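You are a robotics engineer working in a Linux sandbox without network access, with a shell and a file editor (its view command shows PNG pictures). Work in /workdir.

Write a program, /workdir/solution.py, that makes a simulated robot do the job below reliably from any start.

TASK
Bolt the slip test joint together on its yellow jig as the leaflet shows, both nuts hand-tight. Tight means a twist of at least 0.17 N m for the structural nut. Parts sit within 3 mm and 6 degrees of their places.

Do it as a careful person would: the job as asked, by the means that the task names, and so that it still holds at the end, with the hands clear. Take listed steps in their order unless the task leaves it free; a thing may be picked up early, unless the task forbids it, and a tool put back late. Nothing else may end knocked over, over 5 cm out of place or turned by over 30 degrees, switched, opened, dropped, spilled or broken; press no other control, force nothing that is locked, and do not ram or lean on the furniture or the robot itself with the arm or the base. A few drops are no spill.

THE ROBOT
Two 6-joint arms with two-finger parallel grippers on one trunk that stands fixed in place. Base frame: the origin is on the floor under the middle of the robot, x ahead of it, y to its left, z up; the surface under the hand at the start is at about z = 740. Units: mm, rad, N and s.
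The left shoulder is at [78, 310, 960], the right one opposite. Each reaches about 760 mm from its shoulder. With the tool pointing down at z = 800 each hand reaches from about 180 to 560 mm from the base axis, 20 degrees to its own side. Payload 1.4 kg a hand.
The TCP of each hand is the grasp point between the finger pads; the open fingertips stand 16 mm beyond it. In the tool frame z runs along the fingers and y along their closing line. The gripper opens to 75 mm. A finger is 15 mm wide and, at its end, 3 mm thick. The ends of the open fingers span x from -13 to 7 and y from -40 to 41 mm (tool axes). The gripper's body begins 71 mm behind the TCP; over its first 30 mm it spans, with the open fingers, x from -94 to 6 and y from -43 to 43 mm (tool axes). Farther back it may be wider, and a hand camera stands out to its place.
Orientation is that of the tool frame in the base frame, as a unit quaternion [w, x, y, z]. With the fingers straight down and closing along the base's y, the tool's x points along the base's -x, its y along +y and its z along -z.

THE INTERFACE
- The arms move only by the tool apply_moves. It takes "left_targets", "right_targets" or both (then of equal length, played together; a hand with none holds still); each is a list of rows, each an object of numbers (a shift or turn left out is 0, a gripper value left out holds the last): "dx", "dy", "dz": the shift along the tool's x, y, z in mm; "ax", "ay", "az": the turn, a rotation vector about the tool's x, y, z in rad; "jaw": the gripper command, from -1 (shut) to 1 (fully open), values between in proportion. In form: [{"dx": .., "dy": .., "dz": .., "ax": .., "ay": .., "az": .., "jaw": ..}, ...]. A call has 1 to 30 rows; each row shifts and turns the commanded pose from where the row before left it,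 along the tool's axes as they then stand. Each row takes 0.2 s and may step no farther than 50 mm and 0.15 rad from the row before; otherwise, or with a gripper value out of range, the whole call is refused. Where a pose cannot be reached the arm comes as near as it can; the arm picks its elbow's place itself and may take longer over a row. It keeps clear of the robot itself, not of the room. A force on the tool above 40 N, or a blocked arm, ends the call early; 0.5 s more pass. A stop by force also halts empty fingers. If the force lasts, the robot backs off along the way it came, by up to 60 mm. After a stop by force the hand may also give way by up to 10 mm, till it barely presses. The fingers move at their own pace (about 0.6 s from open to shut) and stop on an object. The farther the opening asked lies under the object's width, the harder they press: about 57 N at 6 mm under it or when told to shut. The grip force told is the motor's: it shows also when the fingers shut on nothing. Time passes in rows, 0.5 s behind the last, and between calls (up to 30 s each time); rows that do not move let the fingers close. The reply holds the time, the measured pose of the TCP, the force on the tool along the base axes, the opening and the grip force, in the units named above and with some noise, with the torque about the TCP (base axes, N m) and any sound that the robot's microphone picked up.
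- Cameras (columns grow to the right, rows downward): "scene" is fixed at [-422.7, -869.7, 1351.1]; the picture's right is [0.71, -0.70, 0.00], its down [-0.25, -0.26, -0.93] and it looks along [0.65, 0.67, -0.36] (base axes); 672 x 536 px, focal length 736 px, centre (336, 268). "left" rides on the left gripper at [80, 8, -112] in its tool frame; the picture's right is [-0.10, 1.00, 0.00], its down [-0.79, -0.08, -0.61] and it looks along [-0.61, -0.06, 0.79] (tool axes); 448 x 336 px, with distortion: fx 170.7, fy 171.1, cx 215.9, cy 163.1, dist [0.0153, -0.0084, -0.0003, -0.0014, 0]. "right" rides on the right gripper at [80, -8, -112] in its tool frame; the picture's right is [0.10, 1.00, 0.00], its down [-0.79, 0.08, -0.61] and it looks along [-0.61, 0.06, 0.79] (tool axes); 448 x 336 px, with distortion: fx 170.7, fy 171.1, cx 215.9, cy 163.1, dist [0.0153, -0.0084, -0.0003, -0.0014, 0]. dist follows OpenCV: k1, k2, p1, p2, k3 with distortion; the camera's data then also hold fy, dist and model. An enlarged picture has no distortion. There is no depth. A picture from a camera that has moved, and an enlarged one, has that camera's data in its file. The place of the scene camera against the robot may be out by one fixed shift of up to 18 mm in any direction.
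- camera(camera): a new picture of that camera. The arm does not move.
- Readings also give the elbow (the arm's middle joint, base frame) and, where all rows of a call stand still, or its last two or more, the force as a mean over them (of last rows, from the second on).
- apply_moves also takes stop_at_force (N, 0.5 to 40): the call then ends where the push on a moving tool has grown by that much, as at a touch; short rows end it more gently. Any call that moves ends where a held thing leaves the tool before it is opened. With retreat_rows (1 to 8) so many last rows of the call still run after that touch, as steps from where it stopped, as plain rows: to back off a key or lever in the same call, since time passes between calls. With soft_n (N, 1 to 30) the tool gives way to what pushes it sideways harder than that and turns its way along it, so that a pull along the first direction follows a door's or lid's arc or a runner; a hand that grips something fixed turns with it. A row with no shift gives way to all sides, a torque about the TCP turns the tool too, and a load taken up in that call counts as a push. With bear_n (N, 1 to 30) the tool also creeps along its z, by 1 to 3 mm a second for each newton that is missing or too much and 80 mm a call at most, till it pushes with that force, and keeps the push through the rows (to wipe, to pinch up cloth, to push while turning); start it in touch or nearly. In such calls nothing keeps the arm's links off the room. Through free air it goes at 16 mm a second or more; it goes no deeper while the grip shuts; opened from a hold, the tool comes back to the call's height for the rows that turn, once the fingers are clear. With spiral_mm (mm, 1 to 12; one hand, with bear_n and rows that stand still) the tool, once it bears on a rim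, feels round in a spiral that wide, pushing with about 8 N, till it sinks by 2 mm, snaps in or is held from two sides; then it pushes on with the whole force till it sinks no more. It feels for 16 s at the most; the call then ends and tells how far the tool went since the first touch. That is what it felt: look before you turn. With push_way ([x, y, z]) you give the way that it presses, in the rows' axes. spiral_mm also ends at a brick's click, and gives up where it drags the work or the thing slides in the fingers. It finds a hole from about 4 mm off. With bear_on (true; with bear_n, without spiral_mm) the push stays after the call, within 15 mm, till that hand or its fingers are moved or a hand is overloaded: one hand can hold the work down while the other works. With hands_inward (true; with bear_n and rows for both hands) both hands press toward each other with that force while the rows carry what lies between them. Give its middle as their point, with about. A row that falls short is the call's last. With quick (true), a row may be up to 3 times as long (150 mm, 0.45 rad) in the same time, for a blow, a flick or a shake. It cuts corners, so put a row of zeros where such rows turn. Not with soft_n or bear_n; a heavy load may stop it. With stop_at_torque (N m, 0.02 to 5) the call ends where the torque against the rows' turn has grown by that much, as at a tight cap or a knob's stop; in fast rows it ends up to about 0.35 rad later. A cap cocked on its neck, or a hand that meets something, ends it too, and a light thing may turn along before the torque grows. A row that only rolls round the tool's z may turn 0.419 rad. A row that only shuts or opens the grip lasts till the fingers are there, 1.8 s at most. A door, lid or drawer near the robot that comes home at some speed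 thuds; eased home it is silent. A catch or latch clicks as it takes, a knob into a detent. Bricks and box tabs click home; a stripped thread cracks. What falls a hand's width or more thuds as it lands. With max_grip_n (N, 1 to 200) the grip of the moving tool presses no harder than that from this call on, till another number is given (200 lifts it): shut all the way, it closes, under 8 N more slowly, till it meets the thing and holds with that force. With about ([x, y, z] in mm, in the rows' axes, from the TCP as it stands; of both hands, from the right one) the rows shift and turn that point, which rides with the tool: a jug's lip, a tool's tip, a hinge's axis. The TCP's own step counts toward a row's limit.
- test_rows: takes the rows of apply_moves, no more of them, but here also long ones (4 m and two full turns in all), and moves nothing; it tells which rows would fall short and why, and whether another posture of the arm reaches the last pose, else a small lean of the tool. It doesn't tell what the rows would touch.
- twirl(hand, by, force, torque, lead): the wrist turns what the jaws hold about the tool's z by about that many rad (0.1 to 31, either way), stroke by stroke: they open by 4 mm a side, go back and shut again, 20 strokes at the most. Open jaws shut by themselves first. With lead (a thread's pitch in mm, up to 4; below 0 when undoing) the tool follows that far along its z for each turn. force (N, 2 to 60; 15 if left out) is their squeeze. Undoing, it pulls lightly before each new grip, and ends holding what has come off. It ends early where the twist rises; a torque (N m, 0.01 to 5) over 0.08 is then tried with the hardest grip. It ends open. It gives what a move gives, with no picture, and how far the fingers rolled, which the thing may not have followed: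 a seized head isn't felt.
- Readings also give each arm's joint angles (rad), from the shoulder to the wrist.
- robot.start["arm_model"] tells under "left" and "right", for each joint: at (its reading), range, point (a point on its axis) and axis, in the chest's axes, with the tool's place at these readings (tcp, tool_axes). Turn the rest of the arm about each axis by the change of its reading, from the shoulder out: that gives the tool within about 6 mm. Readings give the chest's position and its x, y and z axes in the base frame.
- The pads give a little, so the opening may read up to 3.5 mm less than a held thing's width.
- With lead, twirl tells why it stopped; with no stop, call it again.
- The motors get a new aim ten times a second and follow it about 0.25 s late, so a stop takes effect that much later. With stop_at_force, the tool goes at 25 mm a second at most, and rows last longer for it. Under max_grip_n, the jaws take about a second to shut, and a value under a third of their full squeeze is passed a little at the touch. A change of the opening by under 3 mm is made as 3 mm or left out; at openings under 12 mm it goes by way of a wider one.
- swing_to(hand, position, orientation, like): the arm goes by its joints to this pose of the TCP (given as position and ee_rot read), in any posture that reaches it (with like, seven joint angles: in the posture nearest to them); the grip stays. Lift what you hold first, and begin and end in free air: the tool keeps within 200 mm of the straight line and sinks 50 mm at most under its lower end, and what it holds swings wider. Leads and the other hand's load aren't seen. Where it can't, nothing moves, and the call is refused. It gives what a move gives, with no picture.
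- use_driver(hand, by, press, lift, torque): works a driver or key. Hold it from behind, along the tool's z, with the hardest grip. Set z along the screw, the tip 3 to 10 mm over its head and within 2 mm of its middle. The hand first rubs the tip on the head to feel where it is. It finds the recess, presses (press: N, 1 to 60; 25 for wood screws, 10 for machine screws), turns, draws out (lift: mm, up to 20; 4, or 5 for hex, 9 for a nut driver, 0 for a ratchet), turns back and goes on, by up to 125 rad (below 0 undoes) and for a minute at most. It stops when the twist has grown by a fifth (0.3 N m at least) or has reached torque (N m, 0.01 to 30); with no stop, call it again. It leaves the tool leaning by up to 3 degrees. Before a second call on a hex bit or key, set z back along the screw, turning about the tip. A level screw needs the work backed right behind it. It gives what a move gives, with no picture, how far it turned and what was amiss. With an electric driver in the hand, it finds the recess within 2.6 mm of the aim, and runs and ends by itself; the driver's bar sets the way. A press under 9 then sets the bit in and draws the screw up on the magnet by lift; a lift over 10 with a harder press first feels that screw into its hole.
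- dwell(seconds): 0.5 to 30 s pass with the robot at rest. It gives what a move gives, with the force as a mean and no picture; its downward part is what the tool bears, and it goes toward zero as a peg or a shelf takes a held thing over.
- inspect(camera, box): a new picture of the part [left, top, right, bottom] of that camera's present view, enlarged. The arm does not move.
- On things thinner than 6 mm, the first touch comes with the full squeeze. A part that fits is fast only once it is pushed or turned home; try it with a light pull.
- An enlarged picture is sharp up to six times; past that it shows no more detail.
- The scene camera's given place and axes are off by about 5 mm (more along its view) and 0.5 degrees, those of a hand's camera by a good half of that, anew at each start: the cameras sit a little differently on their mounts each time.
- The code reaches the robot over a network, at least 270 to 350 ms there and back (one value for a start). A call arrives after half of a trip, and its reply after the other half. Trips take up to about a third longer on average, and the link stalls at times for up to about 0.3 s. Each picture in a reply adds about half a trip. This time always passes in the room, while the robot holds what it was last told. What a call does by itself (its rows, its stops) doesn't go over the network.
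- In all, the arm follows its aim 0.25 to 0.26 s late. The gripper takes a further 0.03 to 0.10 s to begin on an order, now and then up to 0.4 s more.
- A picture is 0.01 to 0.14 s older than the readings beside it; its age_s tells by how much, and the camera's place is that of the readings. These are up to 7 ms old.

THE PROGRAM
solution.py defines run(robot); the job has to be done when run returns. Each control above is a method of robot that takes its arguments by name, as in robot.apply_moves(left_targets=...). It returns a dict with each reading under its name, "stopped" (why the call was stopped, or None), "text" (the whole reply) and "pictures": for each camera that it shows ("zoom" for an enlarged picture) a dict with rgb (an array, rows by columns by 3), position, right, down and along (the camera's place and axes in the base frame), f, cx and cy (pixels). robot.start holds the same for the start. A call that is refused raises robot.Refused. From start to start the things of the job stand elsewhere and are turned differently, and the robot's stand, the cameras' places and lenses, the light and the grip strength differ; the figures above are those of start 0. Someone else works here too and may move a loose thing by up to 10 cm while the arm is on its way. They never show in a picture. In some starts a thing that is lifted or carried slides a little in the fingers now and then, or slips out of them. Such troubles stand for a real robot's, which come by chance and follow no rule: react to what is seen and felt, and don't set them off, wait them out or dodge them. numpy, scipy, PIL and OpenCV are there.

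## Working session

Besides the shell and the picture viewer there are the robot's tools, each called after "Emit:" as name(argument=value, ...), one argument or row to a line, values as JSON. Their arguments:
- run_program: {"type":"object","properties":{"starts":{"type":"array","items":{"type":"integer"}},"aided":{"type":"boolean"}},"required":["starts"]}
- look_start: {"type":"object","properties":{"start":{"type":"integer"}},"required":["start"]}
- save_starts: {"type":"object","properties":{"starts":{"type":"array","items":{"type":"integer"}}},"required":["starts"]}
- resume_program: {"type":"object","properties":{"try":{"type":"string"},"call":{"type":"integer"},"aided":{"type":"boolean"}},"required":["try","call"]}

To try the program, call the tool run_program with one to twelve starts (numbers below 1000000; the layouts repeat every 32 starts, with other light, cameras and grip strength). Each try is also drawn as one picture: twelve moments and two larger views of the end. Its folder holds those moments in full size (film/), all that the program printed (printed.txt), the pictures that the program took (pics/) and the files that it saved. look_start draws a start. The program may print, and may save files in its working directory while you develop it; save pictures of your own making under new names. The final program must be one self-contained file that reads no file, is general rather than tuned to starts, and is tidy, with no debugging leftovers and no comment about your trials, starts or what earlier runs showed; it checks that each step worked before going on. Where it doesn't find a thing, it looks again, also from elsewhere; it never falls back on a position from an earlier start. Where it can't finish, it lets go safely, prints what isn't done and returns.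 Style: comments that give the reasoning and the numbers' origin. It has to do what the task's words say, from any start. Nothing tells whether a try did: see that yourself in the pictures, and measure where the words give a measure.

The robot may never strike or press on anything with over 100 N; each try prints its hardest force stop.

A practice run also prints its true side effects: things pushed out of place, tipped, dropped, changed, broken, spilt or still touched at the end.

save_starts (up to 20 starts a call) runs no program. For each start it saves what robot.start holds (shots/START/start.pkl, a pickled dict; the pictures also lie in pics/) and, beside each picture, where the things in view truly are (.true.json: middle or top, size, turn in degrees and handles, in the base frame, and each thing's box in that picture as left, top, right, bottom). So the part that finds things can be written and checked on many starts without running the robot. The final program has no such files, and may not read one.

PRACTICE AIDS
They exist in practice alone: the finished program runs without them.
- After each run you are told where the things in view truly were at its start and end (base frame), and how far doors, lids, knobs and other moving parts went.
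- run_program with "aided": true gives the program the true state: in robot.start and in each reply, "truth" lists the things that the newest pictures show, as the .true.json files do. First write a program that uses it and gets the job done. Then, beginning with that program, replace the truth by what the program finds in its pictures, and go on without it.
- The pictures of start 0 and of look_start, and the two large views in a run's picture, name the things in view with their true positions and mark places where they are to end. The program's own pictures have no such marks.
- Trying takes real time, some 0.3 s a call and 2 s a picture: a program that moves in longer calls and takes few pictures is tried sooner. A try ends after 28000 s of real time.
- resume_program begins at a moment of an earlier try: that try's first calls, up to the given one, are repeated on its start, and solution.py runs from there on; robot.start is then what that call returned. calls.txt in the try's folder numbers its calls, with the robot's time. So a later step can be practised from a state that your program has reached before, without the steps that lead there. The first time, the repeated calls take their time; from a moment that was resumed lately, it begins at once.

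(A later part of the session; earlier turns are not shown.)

Emit:
run_program(
  starts=[1000,1001,1002,1003,1004,1005,1006,1007],
)

```text
start 1000: the program ran to its end; ended at 1300 s after 631 calls; force stops 0; side effects: none; picture: runs/020_start1000/film.png
truly, at the start (base frame, mm): cover plate middle [427.0, 319.0, 761.0], turned -97.0 degrees; cover plate middle [507.0, 308.0, 761.0], turned -97.0 degrees; pull plate middle [586.0, 298.0, 763.0], turned 83.0 degrees; pull plate middle [665.0, 288.0, 763.0], turned -97.0 degrees; structural bolt middle [726.0, -264.0, 768.0], turned -69.0 degrees; hardened washer middle [465.0, -135.0, 760.0], turned -88.0 degrees; hardened washer middle [535.0, -133.0, 760.0], turned -88.0 degrees; structural bolt middle [369.0, -160.0, 768.0], turned -127.0 degrees; hardened washer middle [467.0, -205.0, 760.0], turned -88.0 degrees; hardened washer middle [537.0, -202.0, 760.0], turned -88.0 degrees; structural nut middle [524.0, -277.0, 754.0], turned -118.0 degrees; structural nut middle [580.0, -271.0, 754.0], turned -88.0 degrees; plate board middle [546.0, 303.0, 749.0], turned -97.0 degrees; slip joint jig middle [550.0, 50.0, 762.0], turned -90.0 degrees; blue t-shirt middle [611.0, -434.0, 790.0], its own corners (two of the hem, then the upper outer ends) [[653.0, -338.0, 746.0], [635.0, -368.0, 745.0], [571.0, -337.0, 774.0], [585.0, -339.0, 748.0]], the middle of its top edge [590.0, -490.0, 825.0], 12% lying open; laundry tub middle [605.0, -438.0, 780.0], turned -90.0 degrees
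truly, at the end (base frame, mm): cover plate middle [549.0, 51.0, 789.0], turned 90.0 degrees; cover plate middle [549.0, 50.0, 773.0], turned 91.0 degrees; pull plate middle [550.0, 112.0, 781.0], turned 90.0 degrees; pull plate middle [550.0, -11.0, 781.0], turned -90.0 degrees; structural bolt middle [550.0, 20.0, 784.0], turned -35.0 degrees; hardened washer middle [549.0, 80.0, 794.0], turned -37.0 degrees; structural bolt middle [550.0, 80.0, 784.0], turned -94.0 degrees; hardened washer middle [550.0, 20.0, 794.0], turned -119.0 degrees; structural nut middle [550.0, 20.0, 803.0], turned -52.0 degrees; structural nut middle [550.0, 80.0, 803.0], turned -44.0 degrees; yellow duster middle [503.0, 585.0, 756.0], its own corners [[500.0, 558.0, 740.0], [565.0, 522.0, 757.0], [562.0, 646.0, 711.0], [425.0, 605.0, 741.0]], 24% lying open; plate board middle [546.0, 303.0, 749.0], turned -97.0 degrees; blue t-shirt middle [611.0, -434.0, 790.0], its own corners (two of the hem, then the upper outer ends) [[653.0, -338.0, 746.0], [635.0, -368.0, 745.0], [571.0, -337.0, 774.0], [585.0, -339.0, 748.0]], the middle of its top edge [590.0, -490.0, 825.0], 12% lying open; laundry tub middle [605.0, -438.0, 780.0], turned -90.0 degrees

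start 1001: the program ran to its end; ended at 1219 s after 604 calls; force stops 0; side effects: none; picture: runs/020_start1001/film.png
truly, at the start (base frame, mm): cover plate middle [429.0, 233.0, 761.0], turned -85.0 degrees; cover plate middle [509.0, 240.0, 761.0], turned -85.0 degrees; pull plate middle [589.0, 246.0, 763.0], turned 95.0 degrees; pull plate middle [668.0, 253.0, 763.0], turned -85.0 degrees; structural bolt middle [386.0, -224.0, 768.0], turned 49.0 degrees; hardened washer middle [470.0, -185.0, 760.0], turned -90.0 degrees; hardened washer middle [540.0, -185.0, 760.0], turned -90.0 degrees; structural bolt middle [641.0, -179.0, 776.0], turned 69.0 degrees; hardened washer middle [470.0, -255.0, 760.0], turned -90.0 degrees; hardened washer middle [540.0, -255.0, 760.0], turned -90.0 degrees; structural nut middle [490.0, -325.0, 754.0], turned -90.0 degrees; structural nut middle [572.0, -334.0, 754.0], turned -95.0 degrees; plate board middle [549.0, 243.0, 749.0], turned -85.0 degrees; slip joint jig middle [550.0, 0.0, 762.0], turned -90.0 degrees; blue t-shirt middle [611.0, -484.0, 790.0], its own corners (two of the hem, then the upper outer ends) [[653.0, -388.0, 746.0], [635.0, -418.0, 745.0], [571.0, -387.0, 774.0], [585.0, -389.0, 748.0]], the middle of its top edge [590.0, -540.0, 825.0], 12% lying open; laundry tub middle [605.0, -488.0, 780.0], turned -90.0 degrees
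truly, at the end (base frame, mm): cover plate middle [550.0, 1.0, 789.0], turned -90.0 degrees; cover plate middle [549.0, 0.0, 773.0], turned -91.0 degrees; pull plate middle [549.0, 62.0, 781.0], turned 90.0 degrees; pull plate middle [550.0, -61.0, 781.0], turned -90.0 degrees; structural bolt middle [550.0, -30.0, 784.0], turned 145.0 degrees; hardened washer middle [550.0, 30.0, 794.0], turned -32.0 degrees; structural bolt middle [550.0, 30.0, 784.0], turned 86.0 degrees; hardened washer middle [550.0, -30.0, 794.0], turned -21.0 degrees; structural nut middle [550.0, 30.0, 803.0], turned 3.0 degrees; structural nut middle [550.0, -30.0, 803.0], turned 6.0 degrees; yellow duster middle [503.0, 535.0, 756.0], its own corners [[500.0, 508.0, 740.0], [565.0, 472.0, 757.0], [562.0, 596.0, 711.0], [425.0, 555.0, 741.0]], 24% lying open; blue t-shirt middle [611.0, -484.0, 790.0], its own corners (two of the hem, then the upper outer ends) [[653.0, -388.0, 746.0], [635.0, -418.0, 745.0], [571.0, -387.0, 774.0], [585.0, -389.0, 748.0]], the middle of its top edge [590.0, -540.0, 825.0], 12% lying open; laundry tub middle [605.0, -488.0, 780.0], turned -90.0 degrees; bolt board middle [560.0, -255.0, 750.0], turned -90.0 degrees; plate board middle [549.0, 243.0, 749.0], turned -85.0 degrees

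start 1002: the program ran to its end; ended at 1371 s after 696 calls; force stops 0; side effects: none; picture: runs/020_start1002/film.png
truly, at the start (base frame, mm): cover plate middle [426.0, 322.0, 761.0], turned -100.0 degrees; cover plate middle [505.0, 307.0, 761.0], turned -100.0 degrees; pull plate middle [584.0, 293.0, 763.0], turned 80.0 degrees; pull plate middle [663.0, 279.0, 763.0], turned -100.0 degrees; structural bolt middle [751.0, -278.0, 768.0], turned 169.0 degrees; hardened washer middle [481.0, -195.0, 760.0], turned -90.0 degrees; hardened washer middle [551.0, -195.0, 760.0], turned -90.0 degrees; structural bolt middle [665.0, -204.0, 776.0], turned 10.0 degrees; hardened washer middle [481.0, -265.0, 760.0], turned -90.0 degrees; hardened washer middle [551.0, -265.0, 760.0], turned -90.0 degrees; structural nut middle [507.0, -317.0, 754.0], turned -35.0 degrees; structural nut middle [592.0, -334.0, 754.0], turned -90.0 degrees; yellow duster middle [503.0, 535.0, 756.0], its own corners [[500.0, 508.0, 740.0], [565.0, 472.0, 757.0], [562.0, 596.0, 711.0], [425.0, 555.0, 741.0]], 24% lying open; blue t-shirt middle [611.0, -484.0, 790.0], its own corners (two of the hem, then the upper outer ends) [[653.0, -388.0, 746.0], [635.0, -418.0, 745.0], [571.0, -387.0, 774.0], [585.0, -389.0, 748.0]], the middle of its top edge [590.0, -540.0, 825.0], 12% lying open; laundry tub middle [605.0, -488.0, 780.0], turned -90.0 degrees; bolt board middle [571.0, -264.0, 750.0], turned -90.0 degrees
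truly, at the end (base frame, mm): cover plate middle [549.0, 0.0, 789.0], turned 90.0 degrees; cover plate middle [551.0, 0.0, 773.0], turned 90.0 degrees; pull plate middle [550.0, 62.0, 781.0], turned 90.0 degrees; pull plate middle [550.0, -62.0, 781.0], turned -89.0 degrees; structural bolt middle [550.0, -30.0, 784.0], turned -155.0 degrees; hardened washer middle [550.0, 30.0, 794.0], turned -71.0 degrees; structural bolt middle [550.0, 30.0, 784.0], turned 26.0 degrees; hardened washer middle [550.0, -30.0, 794.0], turned -83.0 degrees; structural nut middle [550.0, 30.0, 803.0], turned 5.0 degrees; structural nut middle [550.0, -30.0, 803.0], turned -3.0 degrees; yellow duster middle [503.0, 535.0, 756.0], its own corners [[500.0, 508.0, 740.0], [565.0, 472.0, 757.0], [562.0, 596.0, 711.0], [425.0, 555.0, 741.0]], 24% lying open; blue t-shirt middle [611.0, -484.0, 790.0], its own corners (two of the hem, then the upper outer ends) [[653.0, -388.0, 746.0], [635.0, -418.0, 745.0], [571.0, -387.0, 774.0], [585.0, -389.0, 748.0]], the middle of its top edge [590.0, -540.0, 825.0], 12% lying open; plate board middle [545.0, 300.0, 749.0], turned -100.0 degrees; laundry tub middle [605.0, -488.0, 780.0], turned -90.0 degrees; bolt board middle [571.0, -264.0, 750.0], turned -90.0 degrees

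start 1003: the program ran to its end; ended at 1214 s after 629 calls; force stops 0; side effects: none; picture: runs/020_start1003/film.png
truly, at the start (base frame, mm): cover plate middle [429.0, 292.0, 761.0], turned -96.0 degrees; cover plate middle [508.0, 284.0, 761.0], turned -96.0 degrees; pull plate middle [588.0, 276.0, 763.0], turned 84.0 degrees; pull plate middle [667.0, 267.0, 763.0], turned -96.0 degrees; structural bolt middle [659.0, -67.0, 768.0], turned 10.0 degrees; hardened washer middle [477.0, -189.0, 760.0], turned -87.0 degrees; hardened washer middle [547.0, -185.0, 760.0], turned -87.0 degrees; structural bolt middle [409.0, -305.0, 768.0], turned 163.0 degrees; hardened washer middle [480.0, -259.0, 760.0], turned -87.0 degrees; hardened washer middle [550.0, -255.0, 760.0], turned -87.0 degrees; structural nut middle [504.0, -328.0, 754.0], turned -87.0 degrees; structural nut middle [579.0, -312.0, 754.0], turned -46.0 degrees; plate board middle [548.0, 280.0, 749.0], turned -96.0 degrees; slip joint jig middle [550.0, 0.0, 762.0], turned -90.0 degrees; blue t-shirt middle [611.0, -484.0, 790.0], its own corners (two of the hem, then the upper outer ends) [[653.0, -388.0, 746.0], [635.0, -418.0, 745.0], [571.0, -387.0, 774.0], [585.0, -389.0, 748.0]], the middle of its top edge [590.0, -540.0, 825.0], 12% lying open; laundry tub middle [605.0, -488.0, 780.0], turned -90.0 degrees
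truly, at the end (base frame, mm): cover plate middle [550.0, 1.0, 789.0], turned 90.0 degrees; cover plate middle [550.0, 1.0, 773.0], turned 90.0 degrees; pull plate middle [550.0, 63.0, 781.0], turned 90.0 degrees; pull plate middle [550.0, -62.0, 781.0], turned -90.0 degrees; structural bolt middle [550.0, -30.0, 784.0], turned -35.0 degrees; hardened washer middle [550.0, 30.0, 794.0], turned -109.0 degrees; structural bolt middle [550.0, 30.0, 784.0], turned 146.0 degrees; hardened washer middle [550.0, -30.0, 794.0], turned -95.0 degrees; structural nut middle [550.0, -30.0, 803.0], turned 2.0 degrees; structural nut middle [550.0, 30.0, 803.0], turned 2.0 degrees; yellow duster middle [503.0, 535.0, 756.0], its own corners [[500.0, 508.0, 740.0], [565.0, 472.0, 757.0], [562.0, 596.0, 711.0], [425.0, 555.0, 741.0]], 24% lying open; blue t-shirt middle [611.0, -484.0, 790.0], its own corners (two of the hem, then the upper outer ends) [[653.0, -388.0, 746.0], [635.0, -418.0, 745.0], [571.0, -387.0, 774.0], [585.0, -389.0, 748.0]], the middle of its top edge [590.0, -540.0, 825.0], 12% lying open; laundry tub middle [605.0, -488.0, 780.0], turned -90.0 degrees; plate board middle [548.0, 280.0, 749.0], turned -96.0 degrees; bolt board middle [570.0, -254.0, 750.0], turned -87.0 degrees

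start 1004: the program ran to its end; ended at 1279 s after 616 calls; force stops 0; side effects: none; picture: runs/020_start1004/film.png
truly, at the start (base frame, mm): cover plate middle [440.0, 318.0, 761.0], turned -90.0 degrees; cover plate middle [520.0, 318.0, 761.0], turned -90.0 degrees; pull plate middle [600.0, 318.0, 763.0], turned 90.0 degrees; pull plate middle [680.0, 318.0, 763.0], turned -90.0 degrees; structural bolt middle [396.0, -277.0, 768.0], turned -112.0 degrees; hardened washer middle [481.0, -127.0, 760.0], turned -90.0 degrees; hardened washer middle [551.0, -127.0, 760.0], turned -90.0 degrees; structural bolt middle [416.0, -207.0, 768.0], turned 27.0 degrees; hardened washer middle [480.0, -197.0, 760.0], turned -90.0 degrees; hardened washer middle [550.0, -197.0, 760.0], turned -90.0 degrees; structural nut middle [500.0, -267.0, 754.0], turned -90.0 degrees; structural nut middle [590.0, -267.0, 754.0], turned -90.0 degrees; slip joint jig middle [550.0, 50.0, 762.0], turned -90.0 degrees; plate board middle [560.0, 318.0, 749.0], turned -90.0 degrees; blue t-shirt middle [611.0, -434.0, 790.0], its own corners (two of the hem, then the upper outer ends) [[653.0, -338.0, 746.0], [635.0, -368.0, 745.0], [571.0, -337.0, 774.0], [585.0, -339.0, 748.0]], the middle of its top edge [590.0, -490.0, 825.0], 12% lying open; laundry tub middle [605.0, -438.0, 780.0], turned -90.0 degrees
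truly, at the end (base frame, mm): cover plate middle [550.0, 50.0, 789.0], turned 90.0 degrees; cover plate middle [550.0, 50.0, 773.0], turned 90.0 degrees; pull plate middle [550.0, 112.0, 781.0], turned 90.0 degrees; pull plate middle [550.0, -12.0, 781.0], turned -90.0 degrees; structural bolt middle [550.0, 20.0, 784.0], turned -35.0 degrees; hardened washer middle [550.0, 79.0, 794.0], turned -74.0 degrees; structural bolt middle [550.0, 80.0, 784.0], turned 26.0 degrees; hardened washer middle [550.0, 20.0, 794.0], turned -109.0 degrees; hardened washer middle [550.0, 20.0, 768.0], turned -68.0 degrees; structural nut middle [550.0, 20.0, 803.0], turned -59.0 degrees; structural nut middle [550.0, 80.0, 803.0], turned -49.0 degrees; yellow duster middle [503.0, 585.0, 756.0], its own corners [[500.0, 558.0, 740.0], [565.0, 522.0, 757.0], [562.0, 646.0, 711.0], [425.0, 605.0, 741.0]], 24% lying open; blue t-shirt middle [611.0, -434.0, 790.0], its own corners (two of the hem, then the upper outer ends) [[653.0, -338.0, 746.0], [635.0, -368.0, 745.0], [571.0, -337.0, 774.0], [585.0, -339.0, 748.0]], the middle of its top edge [590.0, -490.0, 825.0], 12% lying open; plate board middle [560.0, 318.0, 749.0], turned -90.0 degrees; laundry tub middle [605.0, -438.0, 780.0], turned -90.0 degrees

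start 1005: the program ran to its end; ended at 1238 s after 623 calls; force stops 0; side effects: none; picture: runs/020_start1005/film.png
truly, at the start (base frame, mm): cover plate middle [426.0, 242.0, 761.0], turned -90.0 degrees; cover plate middle [506.0, 243.0, 761.0], turned -90.0 degrees; pull plate middle [586.0, 244.0, 763.0], turned 90.0 degrees; pull plate middle [666.0, 244.0, 763.0], turned -90.0 degrees; structural bolt middle [376.0, -303.0, 768.0], turned 156.0 degrees; hardened washer middle [480.0, -182.0, 760.0], turned -92.0 degrees; hardened washer middle [550.0, -184.0, 760.0], turned -92.0 degrees; structural bolt middle [629.0, -309.0, 776.0], turned 91.0 degrees; hardened washer middle [478.0, -252.0, 760.0], turned -92.0 degrees; hardened washer middle [548.0, -254.0, 760.0], turned -92.0 degrees; structural nut middle [514.0, -311.0, 754.0], turned -20.0 degrees; structural nut middle [562.0, -319.0, 754.0], turned 18.0 degrees; yellow duster middle [503.0, 535.0, 756.0], its own corners [[500.0, 508.0, 740.0], [565.0, 472.0, 757.0], [562.0, 596.0, 711.0], [425.0, 555.0, 741.0]], 24% lying open; blue t-shirt middle [611.0, -484.0, 790.0], its own corners (two of the hem, then the upper outer ends) [[653.0, -388.0, 746.0], [635.0, -418.0, 745.0], [571.0, -387.0, 774.0], [585.0, -389.0, 748.0]], the middle of its top edge [590.0, -540.0, 825.0], 12% lying open; laundry tub middle [605.0, -488.0, 780.0], turned -90.0 degrees; plate board middle [546.0, 243.0, 749.0], turned -90.0 degrees
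truly, at the end (base frame, mm): cover plate middle [550.0, -1.0, 773.0], turned -90.0 degrees; cover plate middle [551.0, 0.0, 789.0], turned -90.0 degrees; pull plate middle [550.0, 62.0, 781.0], turned 90.0 degrees; pull plate middle [549.0, -62.0, 781.0], turned -90.0 degrees; structural bolt middle [550.0, -30.0, 784.0], turned -95.0 degrees; hardened washer middle [550.0, 30.0, 794.0], turned -30.0 degrees; structural bolt middle [550.0, 30.0, 784.0], turned 146.0 degrees; hardened washer middle [550.0, -30.0, 794.0], turned -50.0 degrees; structural nut middle [550.0, -30.0, 803.0], turned 2.0 degrees; structural nut middle [550.0, 30.0, 803.0], turned 67.0 degrees; yellow duster middle [503.0, 535.0, 756.0], its own corners [[500.0, 508.0, 740.0], [565.0, 472.0, 757.0], [562.0, 596.0, 711.0], [425.0, 555.0, 741.0]], 24% lying open; blue t-shirt middle [611.0, -484.0, 790.0], its own corners (two of the hem, then the upper outer ends) [[653.0, -388.0, 746.0], [635.0, -418.0, 745.0], [571.0, -387.0, 774.0], [585.0, -389.0, 748.0]], the middle of its top edge [590.0, -540.0, 825.0], 12% lying open; laundry tub middle [605.0, -488.0, 780.0], turned -90.0 degrees; plate board middle [546.0, 243.0, 749.0], turned -90.0 degrees; bolt board middle [569.0, -255.0, 750.0], turned -92.0 degrees; wooden case middle [459.0, -435.0, 594.0], turned -90.0 degrees

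start 1006: the program ran to its end; ended at 1248 s after 637 calls; force stops 0; side effects: none; picture: runs/020_start1006/film.png
truly, at the start (base frame, mm): cover plate middle [430.0, 269.0, 761.0], turned -91.0 degrees; cover plate middle [510.0, 267.0, 761.0], turned -91.0 degrees; pull plate middle [590.0, 266.0, 763.0], turned 89.0 degrees; pull plate middle [670.0, 264.0, 763.0], turned -91.0 degrees; structural bolt middle [658.0, -91.0, 768.0], turned 103.0 degrees; hardened washer middle [470.0, -185.0, 760.0], turned -90.0 degrees; hardened washer middle [540.0, -185.0, 760.0], turned -90.0 degrees; structural bolt middle [403.0, -347.0, 768.0], turned -98.0 degrees; hardened washer middle [470.0, -255.0, 760.0], turned -90.0 degrees; hardened washer middle [540.0, -255.0, 760.0], turned -90.0 degrees; structural nut middle [490.0, -325.0, 754.0], turned -90.0 degrees; structural nut middle [544.0, -313.0, 754.0], turned 1.0 degrees; plate board middle [550.0, 267.0, 749.0], turned -91.0 degrees; blue t-shirt middle [611.0, -484.0, 790.0], its own corners (two of the hem, then the upper outer ends) [[653.0, -388.0, 746.0], [635.0, -418.0, 745.0], [571.0, -387.0, 774.0], [585.0, -389.0, 748.0]], the middle of its top edge [590.0, -540.0, 825.0], 12% lying open; slip joint jig middle [550.0, 0.0, 762.0], turned -90.0 degrees; laundry tub middle [605.0, -488.0, 780.0], turned -90.0 degrees
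truly, at the end (base frame, mm): cover plate middle [551.0, 0.0, 773.0], turned -90.0 degrees; cover plate middle [550.0, -1.0, 789.0], turned -90.0 degrees; pull plate middle [550.0, 62.0, 781.0], turned 90.0 degrees; pull plate middle [550.0, -61.0, 781.0], turned -90.0 degrees; structural bolt middle [550.0, -30.0, 784.0], turned 85.0 degrees; hardened washer middle [549.0, 30.0, 794.0], turned -38.0 degrees; structural bolt middle [550.0, 30.0, 784.0], turned -94.0 degrees; hardened washer middle [550.0, -30.0, 794.0], turned -20.0 degrees; structural nut middle [550.0, -30.0, 803.0], turned 7.0 degrees; structural nut middle [550.0, 30.0, 803.0], turned 65.0 degrees; yellow duster middle [503.0, 535.0, 756.0], its own corners [[500.0, 508.0, 740.0], [565.0, 472.0, 757.0], [562.0, 596.0, 711.0], [425.0, 555.0, 741.0]], 24% lying open; blue t-shirt middle [611.0, -484.0, 790.0], its own corners (two of the hem, then the upper outer ends) [[653.0, -388.0, 746.0], [635.0, -418.0, 745.0], [571.0, -387.0, 774.0], [585.0, -389.0, 748.0]], the middle of its top edge [590.0, -540.0, 825.0], 12% lying open; laundry tub middle [605.0, -488.0, 780.0], turned -90.0 degrees; plate board middle [550.0, 267.0, 749.0], turned -91.0 degrees; bolt board middle [560.0, -255.0, 750.0], turned -90.0 degrees

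start 1007: the program ran to its end; ended at 1218 s after 615 calls; force stops 0; side effects: none; picture: runs/020_start1007/film.png
truly, at the start (base frame, mm): cover plate middle [425.0, 197.0, 761.0], turned -91.0 degrees; cover plate middle [505.0, 196.0, 761.0], turned -91.0 degrees; pull plate middle [585.0, 194.0, 763.0], turned 89.0 degrees; pull plate middle [665.0, 192.0, 763.0], turned -91.0 degrees; structural bolt middle [403.0, -443.0, 768.0], turned -81.0 degrees; hardened washer middle [462.0, -230.0, 760.0], turned -89.0 degrees; hardened washer middle [532.0, -229.0, 760.0], turned -89.0 degrees; structural bolt middle [657.0, -117.0, 768.0], turned 171.0 degrees; hardened washer middle [463.0, -300.0, 760.0], turned -89.0 degrees; hardened washer middle [533.0, -299.0, 760.0], turned -89.0 degrees; structural nut middle [527.0, -376.0, 754.0], turned -91.0 degrees; structural nut middle [574.0, -369.0, 754.0], turned -89.0 degrees; yellow duster middle [503.0, 485.0, 756.0], its own corners [[500.0, 458.0, 740.0], [565.0, 422.0, 757.0], [562.0, 546.0, 711.0], [425.0, 505.0, 741.0]], 24% lying open; bolt board middle [553.0, -299.0, 750.0], turned -89.0 degrees; blue t-shirt middle [611.0, -534.0, 790.0], its own corners (two of the hem, then the upper outer ends) [[653.0, -438.0, 746.0], [635.0, -468.0, 745.0], [571.0, -437.0, 774.0], [585.0, -439.0, 748.0]], the middle of its top edge [590.0, -590.0, 825.0], 12% lying open; laundry tub middle [605.0, -538.0, 780.0], turned -90.0 degrees
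truly, at the end (base frame, mm): cover plate middle [550.0, -51.0, 773.0], turned -91.0 degrees; cover plate middle [549.0, -50.0, 789.0], turned -90.0 degrees; pull plate middle [550.0, 12.0, 781.0], turned 90.0 degrees; pull plate middle [550.0, -112.0, 781.0], turned -90.0 degrees; structural bolt middle [550.0, -20.0, 784.0], turned 26.0 degrees; structural bolt middle [550.0, -80.0, 784.0], turned 145.0 degrees; hardened washer middle [550.0, -80.0, 794.0], turned -84.0 degrees; hardened washer middle [550.0, -20.0, 794.0], turned -85.0 degrees; structural nut middle [550.0, -80.0, 803.0], turned -64.0 degrees; structural nut middle [550.0, -20.0, 803.0], turned -55.0 degrees; yellow duster middle [503.0, 485.0, 756.0], its own corners [[500.0, 458.0, 740.0], [565.0, 422.0, 757.0], [562.0, 546.0, 711.0], [425.0, 505.0, 741.0]], 24% lying open; bolt board middle [553.0, -299.0, 750.0], turned -89.0 degrees; blue t-shirt middle [611.0, -534.0, 790.0], its own corners (two of the hem, then the upper outer ends) [[653.0, -438.0, 746.0], [635.0, -468.0, 745.0], [571.0, -437.0, 774.0], [585.0, -439.0, 748.0]], the middle of its top edge [590.0, -590.0, 825.0], 12% lying open; laundry tub middle [605.0, -538.0, 780.0], turned -90.0 degrees
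truly, parts that move: brown mailer front wall turns from 90 (shut) to 0 (open) degrees: 0 at the start, 0 to 0 on the way, 0 at the end; brown mailer right front ear turns from 90 (shut) to 0 (open) degrees: -0 at the start, -0 to -0 on the way, -0 at the end
```

```bash
cd /workdir && cmp solution.py final_v7.py && echo same && for d in runs/020_start*; do echo "== $d"; wc -c $d/printed.txt; head -c 400 $d/printed.txt; grep -ci "left the tool\|leaves the tool\|slip" $d/calls.txt; done; ls runs/020_start1000 | head; tail -n 12 runs/020_start1000/calls.txt | cut -c1-260
```

```text
same
== runs/020_start1000
0 runs/020_start1000/printed.txt
0
== runs/020_start1001
0 runs/020_start1001/printed.txt
0
== runs/020_start1002
0 runs/020_start1002/printed.txt
0
== runs/020_start1003
0 runs/020_start1003/printed.txt
0
== runs/020_start1004
0 runs/020_start1004/printed.txt
0
== runs/020_start1005
0 runs/020_start1005/printed.txt
0
== runs/020_start1006
0 runs/020_start1006/printed.txt
0
== runs/020_start1007
0 runs/020_start1007/printed.txt
0
calls.txt
film
film.png
pics
printed.txt
solution.py
620 1278.3 s apply_moves
621 1279.5 s apply_moves
622 1280.7 s apply_moves
623 1284.0 s apply_moves
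624 1284.4 s inspect
625 1286.8 s apply_moves
626 1287.9 s apply_moves
627 1289.1 s apply_moves
628 1290.2 s apply_moves
629 1291.5 s apply_moves
630 1294.0 s apply_moves
631 1300.0 s apply_moves
```

View /workdir/runs/020_start1000/film.png

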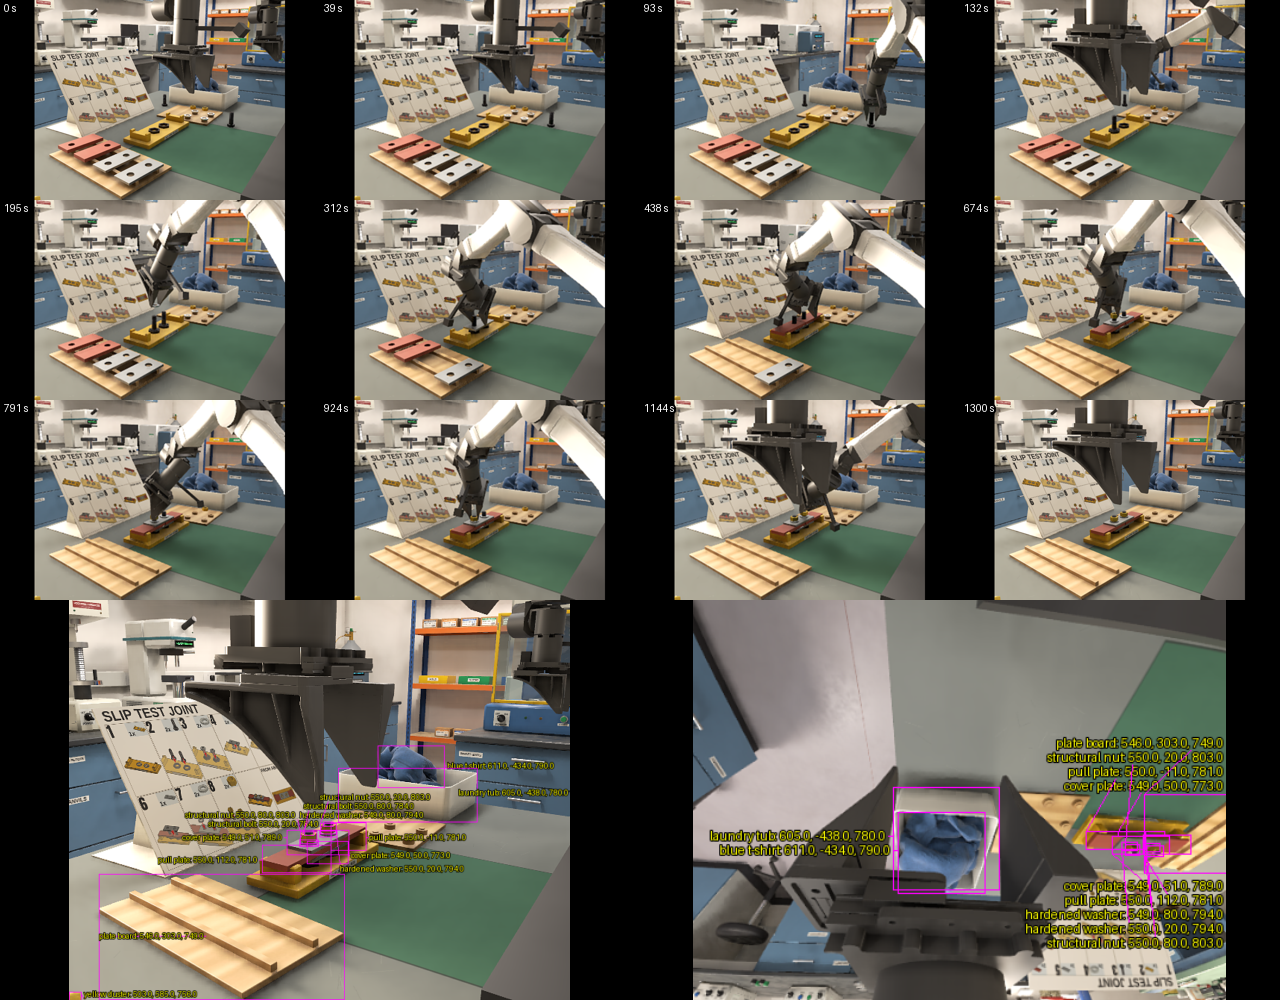

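```bash
cd /workdir && wc solution.py && sed -n 1,260p solution.py
```

```text
  2334  14683 115740 solution.py
"""Bolts the slip test joint together on its jig in the leaflet's order, and turns both nuts hand-tight.

The hand cameras find things by their edges, and one Kalman filter keeps track of the things and of
the arms' errors. Each part is taken, looked at in the fingers, lowered in steps with a look at each,
and checked on its seat. A nut is done when it sits on its washer and its twist has been measured.
"""

from contextlib import suppress
from itertools import cycle, product

import cv2
import numpy as np
from scipy.linalg import block_diag
from scipy.spatial import ConvexHull
from scipy.spatial.transform import Rotation, Slerp

# ---------------------------------------------------------------------------
# Rigid motions. A pose is a 4 x 4 matrix, lengths are mm, angles rad.
# ---------------------------------------------------------------------------

DEG = np.pi / 180
UP = np.array([0.0, 0.0, 1.0])


def unit(v):
    v = np.asarray(v, float)
    return v / np.maximum(np.linalg.norm(v, axis=-1, keepdims=True), 1e-9)


def rotation(vector):
    return Rotation.from_rotvec(vector).as_matrix()


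def rotvec(matrix):
    return Rotation.from_matrix(matrix[:3, :3]).as_rotvec()


def pose(place=(0, 0, 0), turn=None):
    """The pose at a place; the turn is a matrix, or an angle about the vertical."""
    T = np.eye(4)
    T[:3, 3] = place
    if turn is not None:
        T[:3, :3] = turn if np.ndim(turn) else rotation(UP * turn)
    return T


def inverse(T):
    return pose(-T[:3, :3].T @ T[:3, 3], T[:3, :3].T)


def apply(T, points):
    return np.asarray(points, float) @ T[:3, :3].T + T[:3, 3]


def shifted(T, shift):
    return pose(T[:3, 3] + shift, T[:3, :3])


def twist(step, pivot):
    """The motion that turns by step[3:] about the pivot and then shifts by step[:3]."""
    R = rotation(step[3:])
    return pose(pivot + step[:3] - R @ pivot, R)


def untwist(T, pivot):
    return np.r_[apply(T, pivot) - pivot, rotvec(T)]


def yaw_of(T):
    return np.arctan2(T[1, 0] - T[0, 1], T[0, 0] + T[1, 1])


def lean_of(T):
    return np.arccos(np.clip(T[2, 2], -1, 1))


def wrap(angle, period=2 * np.pi):
    return (angle + period / 2) % period - period / 2


def spread(*sigmas):
    """A covariance from three shifts (mm) and three turns (degrees)."""
    return np.diag((np.array(sigmas, float) * [1, 1, 1, DEG, DEG, DEG]) ** 2 + 1e-12)


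# ---------------------------------------------------------------------------
# Shapes: edges to look for in pictures, and convex solids that hide them.
# ---------------------------------------------------------------------------

def rectangle(length, width, x=0.0, y=0.0):
    return np.array([(1, 1), (-1, 1), (-1, -1), (1, -1)]) * [length / 2, width / 2] + [x, y]


def polygon(sides, across_flats, x=0.0, y=0.0):
    """A regular polygon with a corner on the x axis."""
    angle = np.arange(sides) * 2 * np.pi / sides
    radius = across_flats / 2 / np.cos(np.pi / sides)
    return np.c_[np.cos(angle), np.sin(angle)] * radius + [x, y]


def upright(outline, low, high):
    return np.vstack([np.c_[outline, np.full(len(outline), z)] for z in (low, high)])


def faces_of(corners):
    """The planes (n, d) of a convex body: n . p + d < 0 inside."""
    return np.unique(ConvexHull(corners).equations.round(6), axis=0)


class Shape:
    """Edge samples and solids in a thing's own frame.

    An edge sample is a row of: point, tangent, the normals of the two faces that meet
    there, the radius of its rounding, and its length. A rod's flank has no faces; its
    first normal is zero and its second one holds +1 or -1 for the side.
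    """

    def __init__(self, step=1.0):
        self.step = step
        self.edges = np.zeros((0, 14))
        self.solids = []
        self.bores = None  # the rims of its holes, as a shape of their own

    def add_edges(self, points, tangent, first, second, rounding, length):
        columns = [np.broadcast_to(v, points.shape) for v in (points, tangent, first, second)]
        columns.append(np.broadcast_to([rounding, length], (len(points), 2)))
        self.edges = np.vstack([self.edges, np.hstack(columns)])

    def line(self, a, b, first, second, rounding=0.0):
        a, b = np.array(a, float), np.array(b, float)
        length = np.linalg.norm(b - a)
        count = max(1, int(length / self.step))
        points = a + np.outer((np.arange(count) + 0.5) / count, b - a)
        if np.any(first):
            first, second = unit(first), unit(second)
            points -= rounding * (first + second) / (1 + first @ second)
        self.add_edges(points, unit(b - a), first, second, rounding, length / count)

    def circle(self, x, y, z, diameter, first, second):
        """A level circle; the two faces' normals are given as (outward, upward)."""
        count = int(np.pi * diameter / self.step)
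        angle = np.arange(count) * 2 * np.pi / count
        out = np.c_[np.cos(angle), np.sin(angle), 0 * angle]
        normals = [unit(out * n[0] + UP * n[1]) for n in (first, second)]
        self.add_edges(out * diameter / 2 + [x, y, z], np.cross(UP, out), *normals, 0.0,
                       np.pi * diameter / count)

    def rim(self, outline, z, first, second, rounding=0.0):
        """A level polygon; the normals as for a circle."""
        for a, b in zip(outline, np.roll(outline, -1, 0)):
            out = unit([b[1] - a[1], a[0] - b[0], 0])
            self.line([*a, z], [*b, z], out * first[0] + UP * first[1],
                      out * second[0] + UP * second[1], rounding)

    def posts(self, outline, low, high, rounding=0.0, sign=1):
        """The upright edges of a prism, or with sign -1 of a hole."""
        sides = np.roll(outline, -1, 0) - outline
        out = sign * unit(np.c_[sides[:, 1], -sides[:, 0], 0 * sides[:, 0]])
        for i, corner in enumerate(outline):
            self.line([*corner, low], [*corner, high], out[i - 1], out[i], rounding)

    def solid(self, corners, holes=(), skin=0.25):
        """A body that hides what is behind it. It is shrunk so as not to hide its own edges."""
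        thinner = np.array([0, 0, 0, skin])
        self.solids.append((np.array(corners, float), faces_of(corners) + thinner,
                            [faces_of(hole) - thinner for hole in holes]))

    def prism(self, outline, low, high, rounding=0.0, holes=()):
        self.rim(outline, high, (1, 0), (0, 1), rounding)
        self.rim(outline, low, (1, 0), (0, -1), rounding)
        self.posts(outline, low + rounding, high - rounding, rounding)
        self.solid(upright(outline, low, high), holes, 0.25 + 0.5 * rounding)

    def ridge(self, points, faces, rounding):
        """A chain of edges; faces gives for each of them a third point on either face."""
        for a, b, (c, d) in zip(points, points[1:], faces):
            normals = [np.cross(b - a, own - a) for own in (c, d)]
            normals = [-n * np.sign(n @ (other - a)) for n, other in zip(normals, (d, c))]
            self.line(a, b, *normals, rounding)

    def flanks(self, x, y, diameter, low, high):
        for side in (1, -1):
            self.line([x, y, low], [x, y, high], np.zeros(3), np.full(3, side), diameter / 2)

    def rod(self, x, y, diameter, low, high, holes=()):
        self.circle(x, y, high, diameter, (1, 0), (0, 1))
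        self.circle(x, y, low, diameter, (1, 0), (0, -1))
        self.flanks(x, y, diameter, low, high)
        self.solid(upright(polygon(16, diameter * 0.98, x, y), low, high), holes)

    def bore(self, x, y, diameter, low, high):
        """Adds a hole's rims, and returns the hole for the solid that has it."""
        self.bores = self.bores or Shape(self.step)
        for shape in (self, self.bores):
            shape.circle(x, y, high, diameter, (-1, 0), (0, 1))
            shape.circle(x, y, low, diameter, (-1, 0), (0, -1))
        return upright(polygon(16, diameter, x, y), low - 1, high + 1)

    def outline(self, eye):
        """The indices and points of the edge samples that face an eye."""
        P, T, A, B = (self.edges[:, i:i + 3] for i in (0, 3, 6, 9))
        rounding = self.edges[:, 12:13]
        sight = eye - P
        # A face that is seen edge on doesn't count, or all its edges would fit one line in the picture.
        first, second = (A * sight).sum(1) > 1, (B * sight).sum(1) > 1
        flank = ~A.any(1)
        across = np.cross(T, sight)
        distance = np.linalg.norm(across, axis=1, keepdims=True) + 1e-9
        across /= distance
        side = np.where(flank, B[:, 0], np.sign((across * (A + B)).sum(1)))[:, None]
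        # A rounded edge shows where the line of sight grazes it, or else at its middle.
        sine = np.minimum(rounding / distance, 0.9)
        grazing = side * across * np.sqrt(1 - sine ** 2) + np.cross(across, T) * sine
        crease = (first & second & ~flank)[:, None]
        points = P + rounding * np.where(crease, unit(A + B), grazing)
        index = np.flatnonzero(first | second | flank)
        return index, points[index]

    def contains(self, points, depth=0.0):
        """Which of the points lie at least so deep in this shape."""
        inside = np.zeros(len(points), bool)
        for _, faces, holes in self.solids:
            here = (points @ faces[:, :3].T + faces[:, 3]).max(1) < -depth
            for hole in holes:
                here &= (points @ hole[:, :3].T + hole[:, 3]).max(1) > depth
            inside |= here
        return inside

    def hides(self, eye, points):
        """Which of the points lie behind or in this shape, seen from the eye."""
        rays = points - eye
        lengths = np.linalg.norm(rays, axis=1)
        hidden = np.zeros(len(points), bool)
        for corners, faces, holes in self.solids:
            middle = corners.mean(0)
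            radius = np.linalg.norm(corners - middle, axis=1).max() + 4
            along = np.clip(rays @ (middle - eye) / lengths, 0, lengths)
            near = np.linalg.norm(eye + rays * (along / lengths)[:, None] - middle, axis=1) < radius
            near = np.flatnonzero(near & ~hidden)
            if len(near):
                enter, leave = pierce(faces, eye, rays[near])
                hit = enter < leave
                for hole in holes:
                    first, last = pierce(hole, eye, rays[near])
                    hit &= (first > enter) | (last < leave)
                hidden[near] = hit
        return hidden


def pierce(faces, eye, rays):
    """The stretch of each ray, from 0 to 1, that runs inside a convex body."""
    slope = rays @ faces[:, :3].T
    slope[np.abs(slope) < 1e-9] = 1e-9
    meet = -(faces[:, :3] @ eye + faces[:, 3]) / slope
    return (np.maximum(np.where(slope < 0, meet, -np.inf).max(1), 0),
            np.minimum(np.where(slope > 0, meet, np.inf).min(1), 1))

# ---------------------------------------------------------------------------
# The parts. Sizes are those of the M16 set as measured in enlarged pictures.
# Each part's origin is the middle of its underside; long sides run along y.
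```

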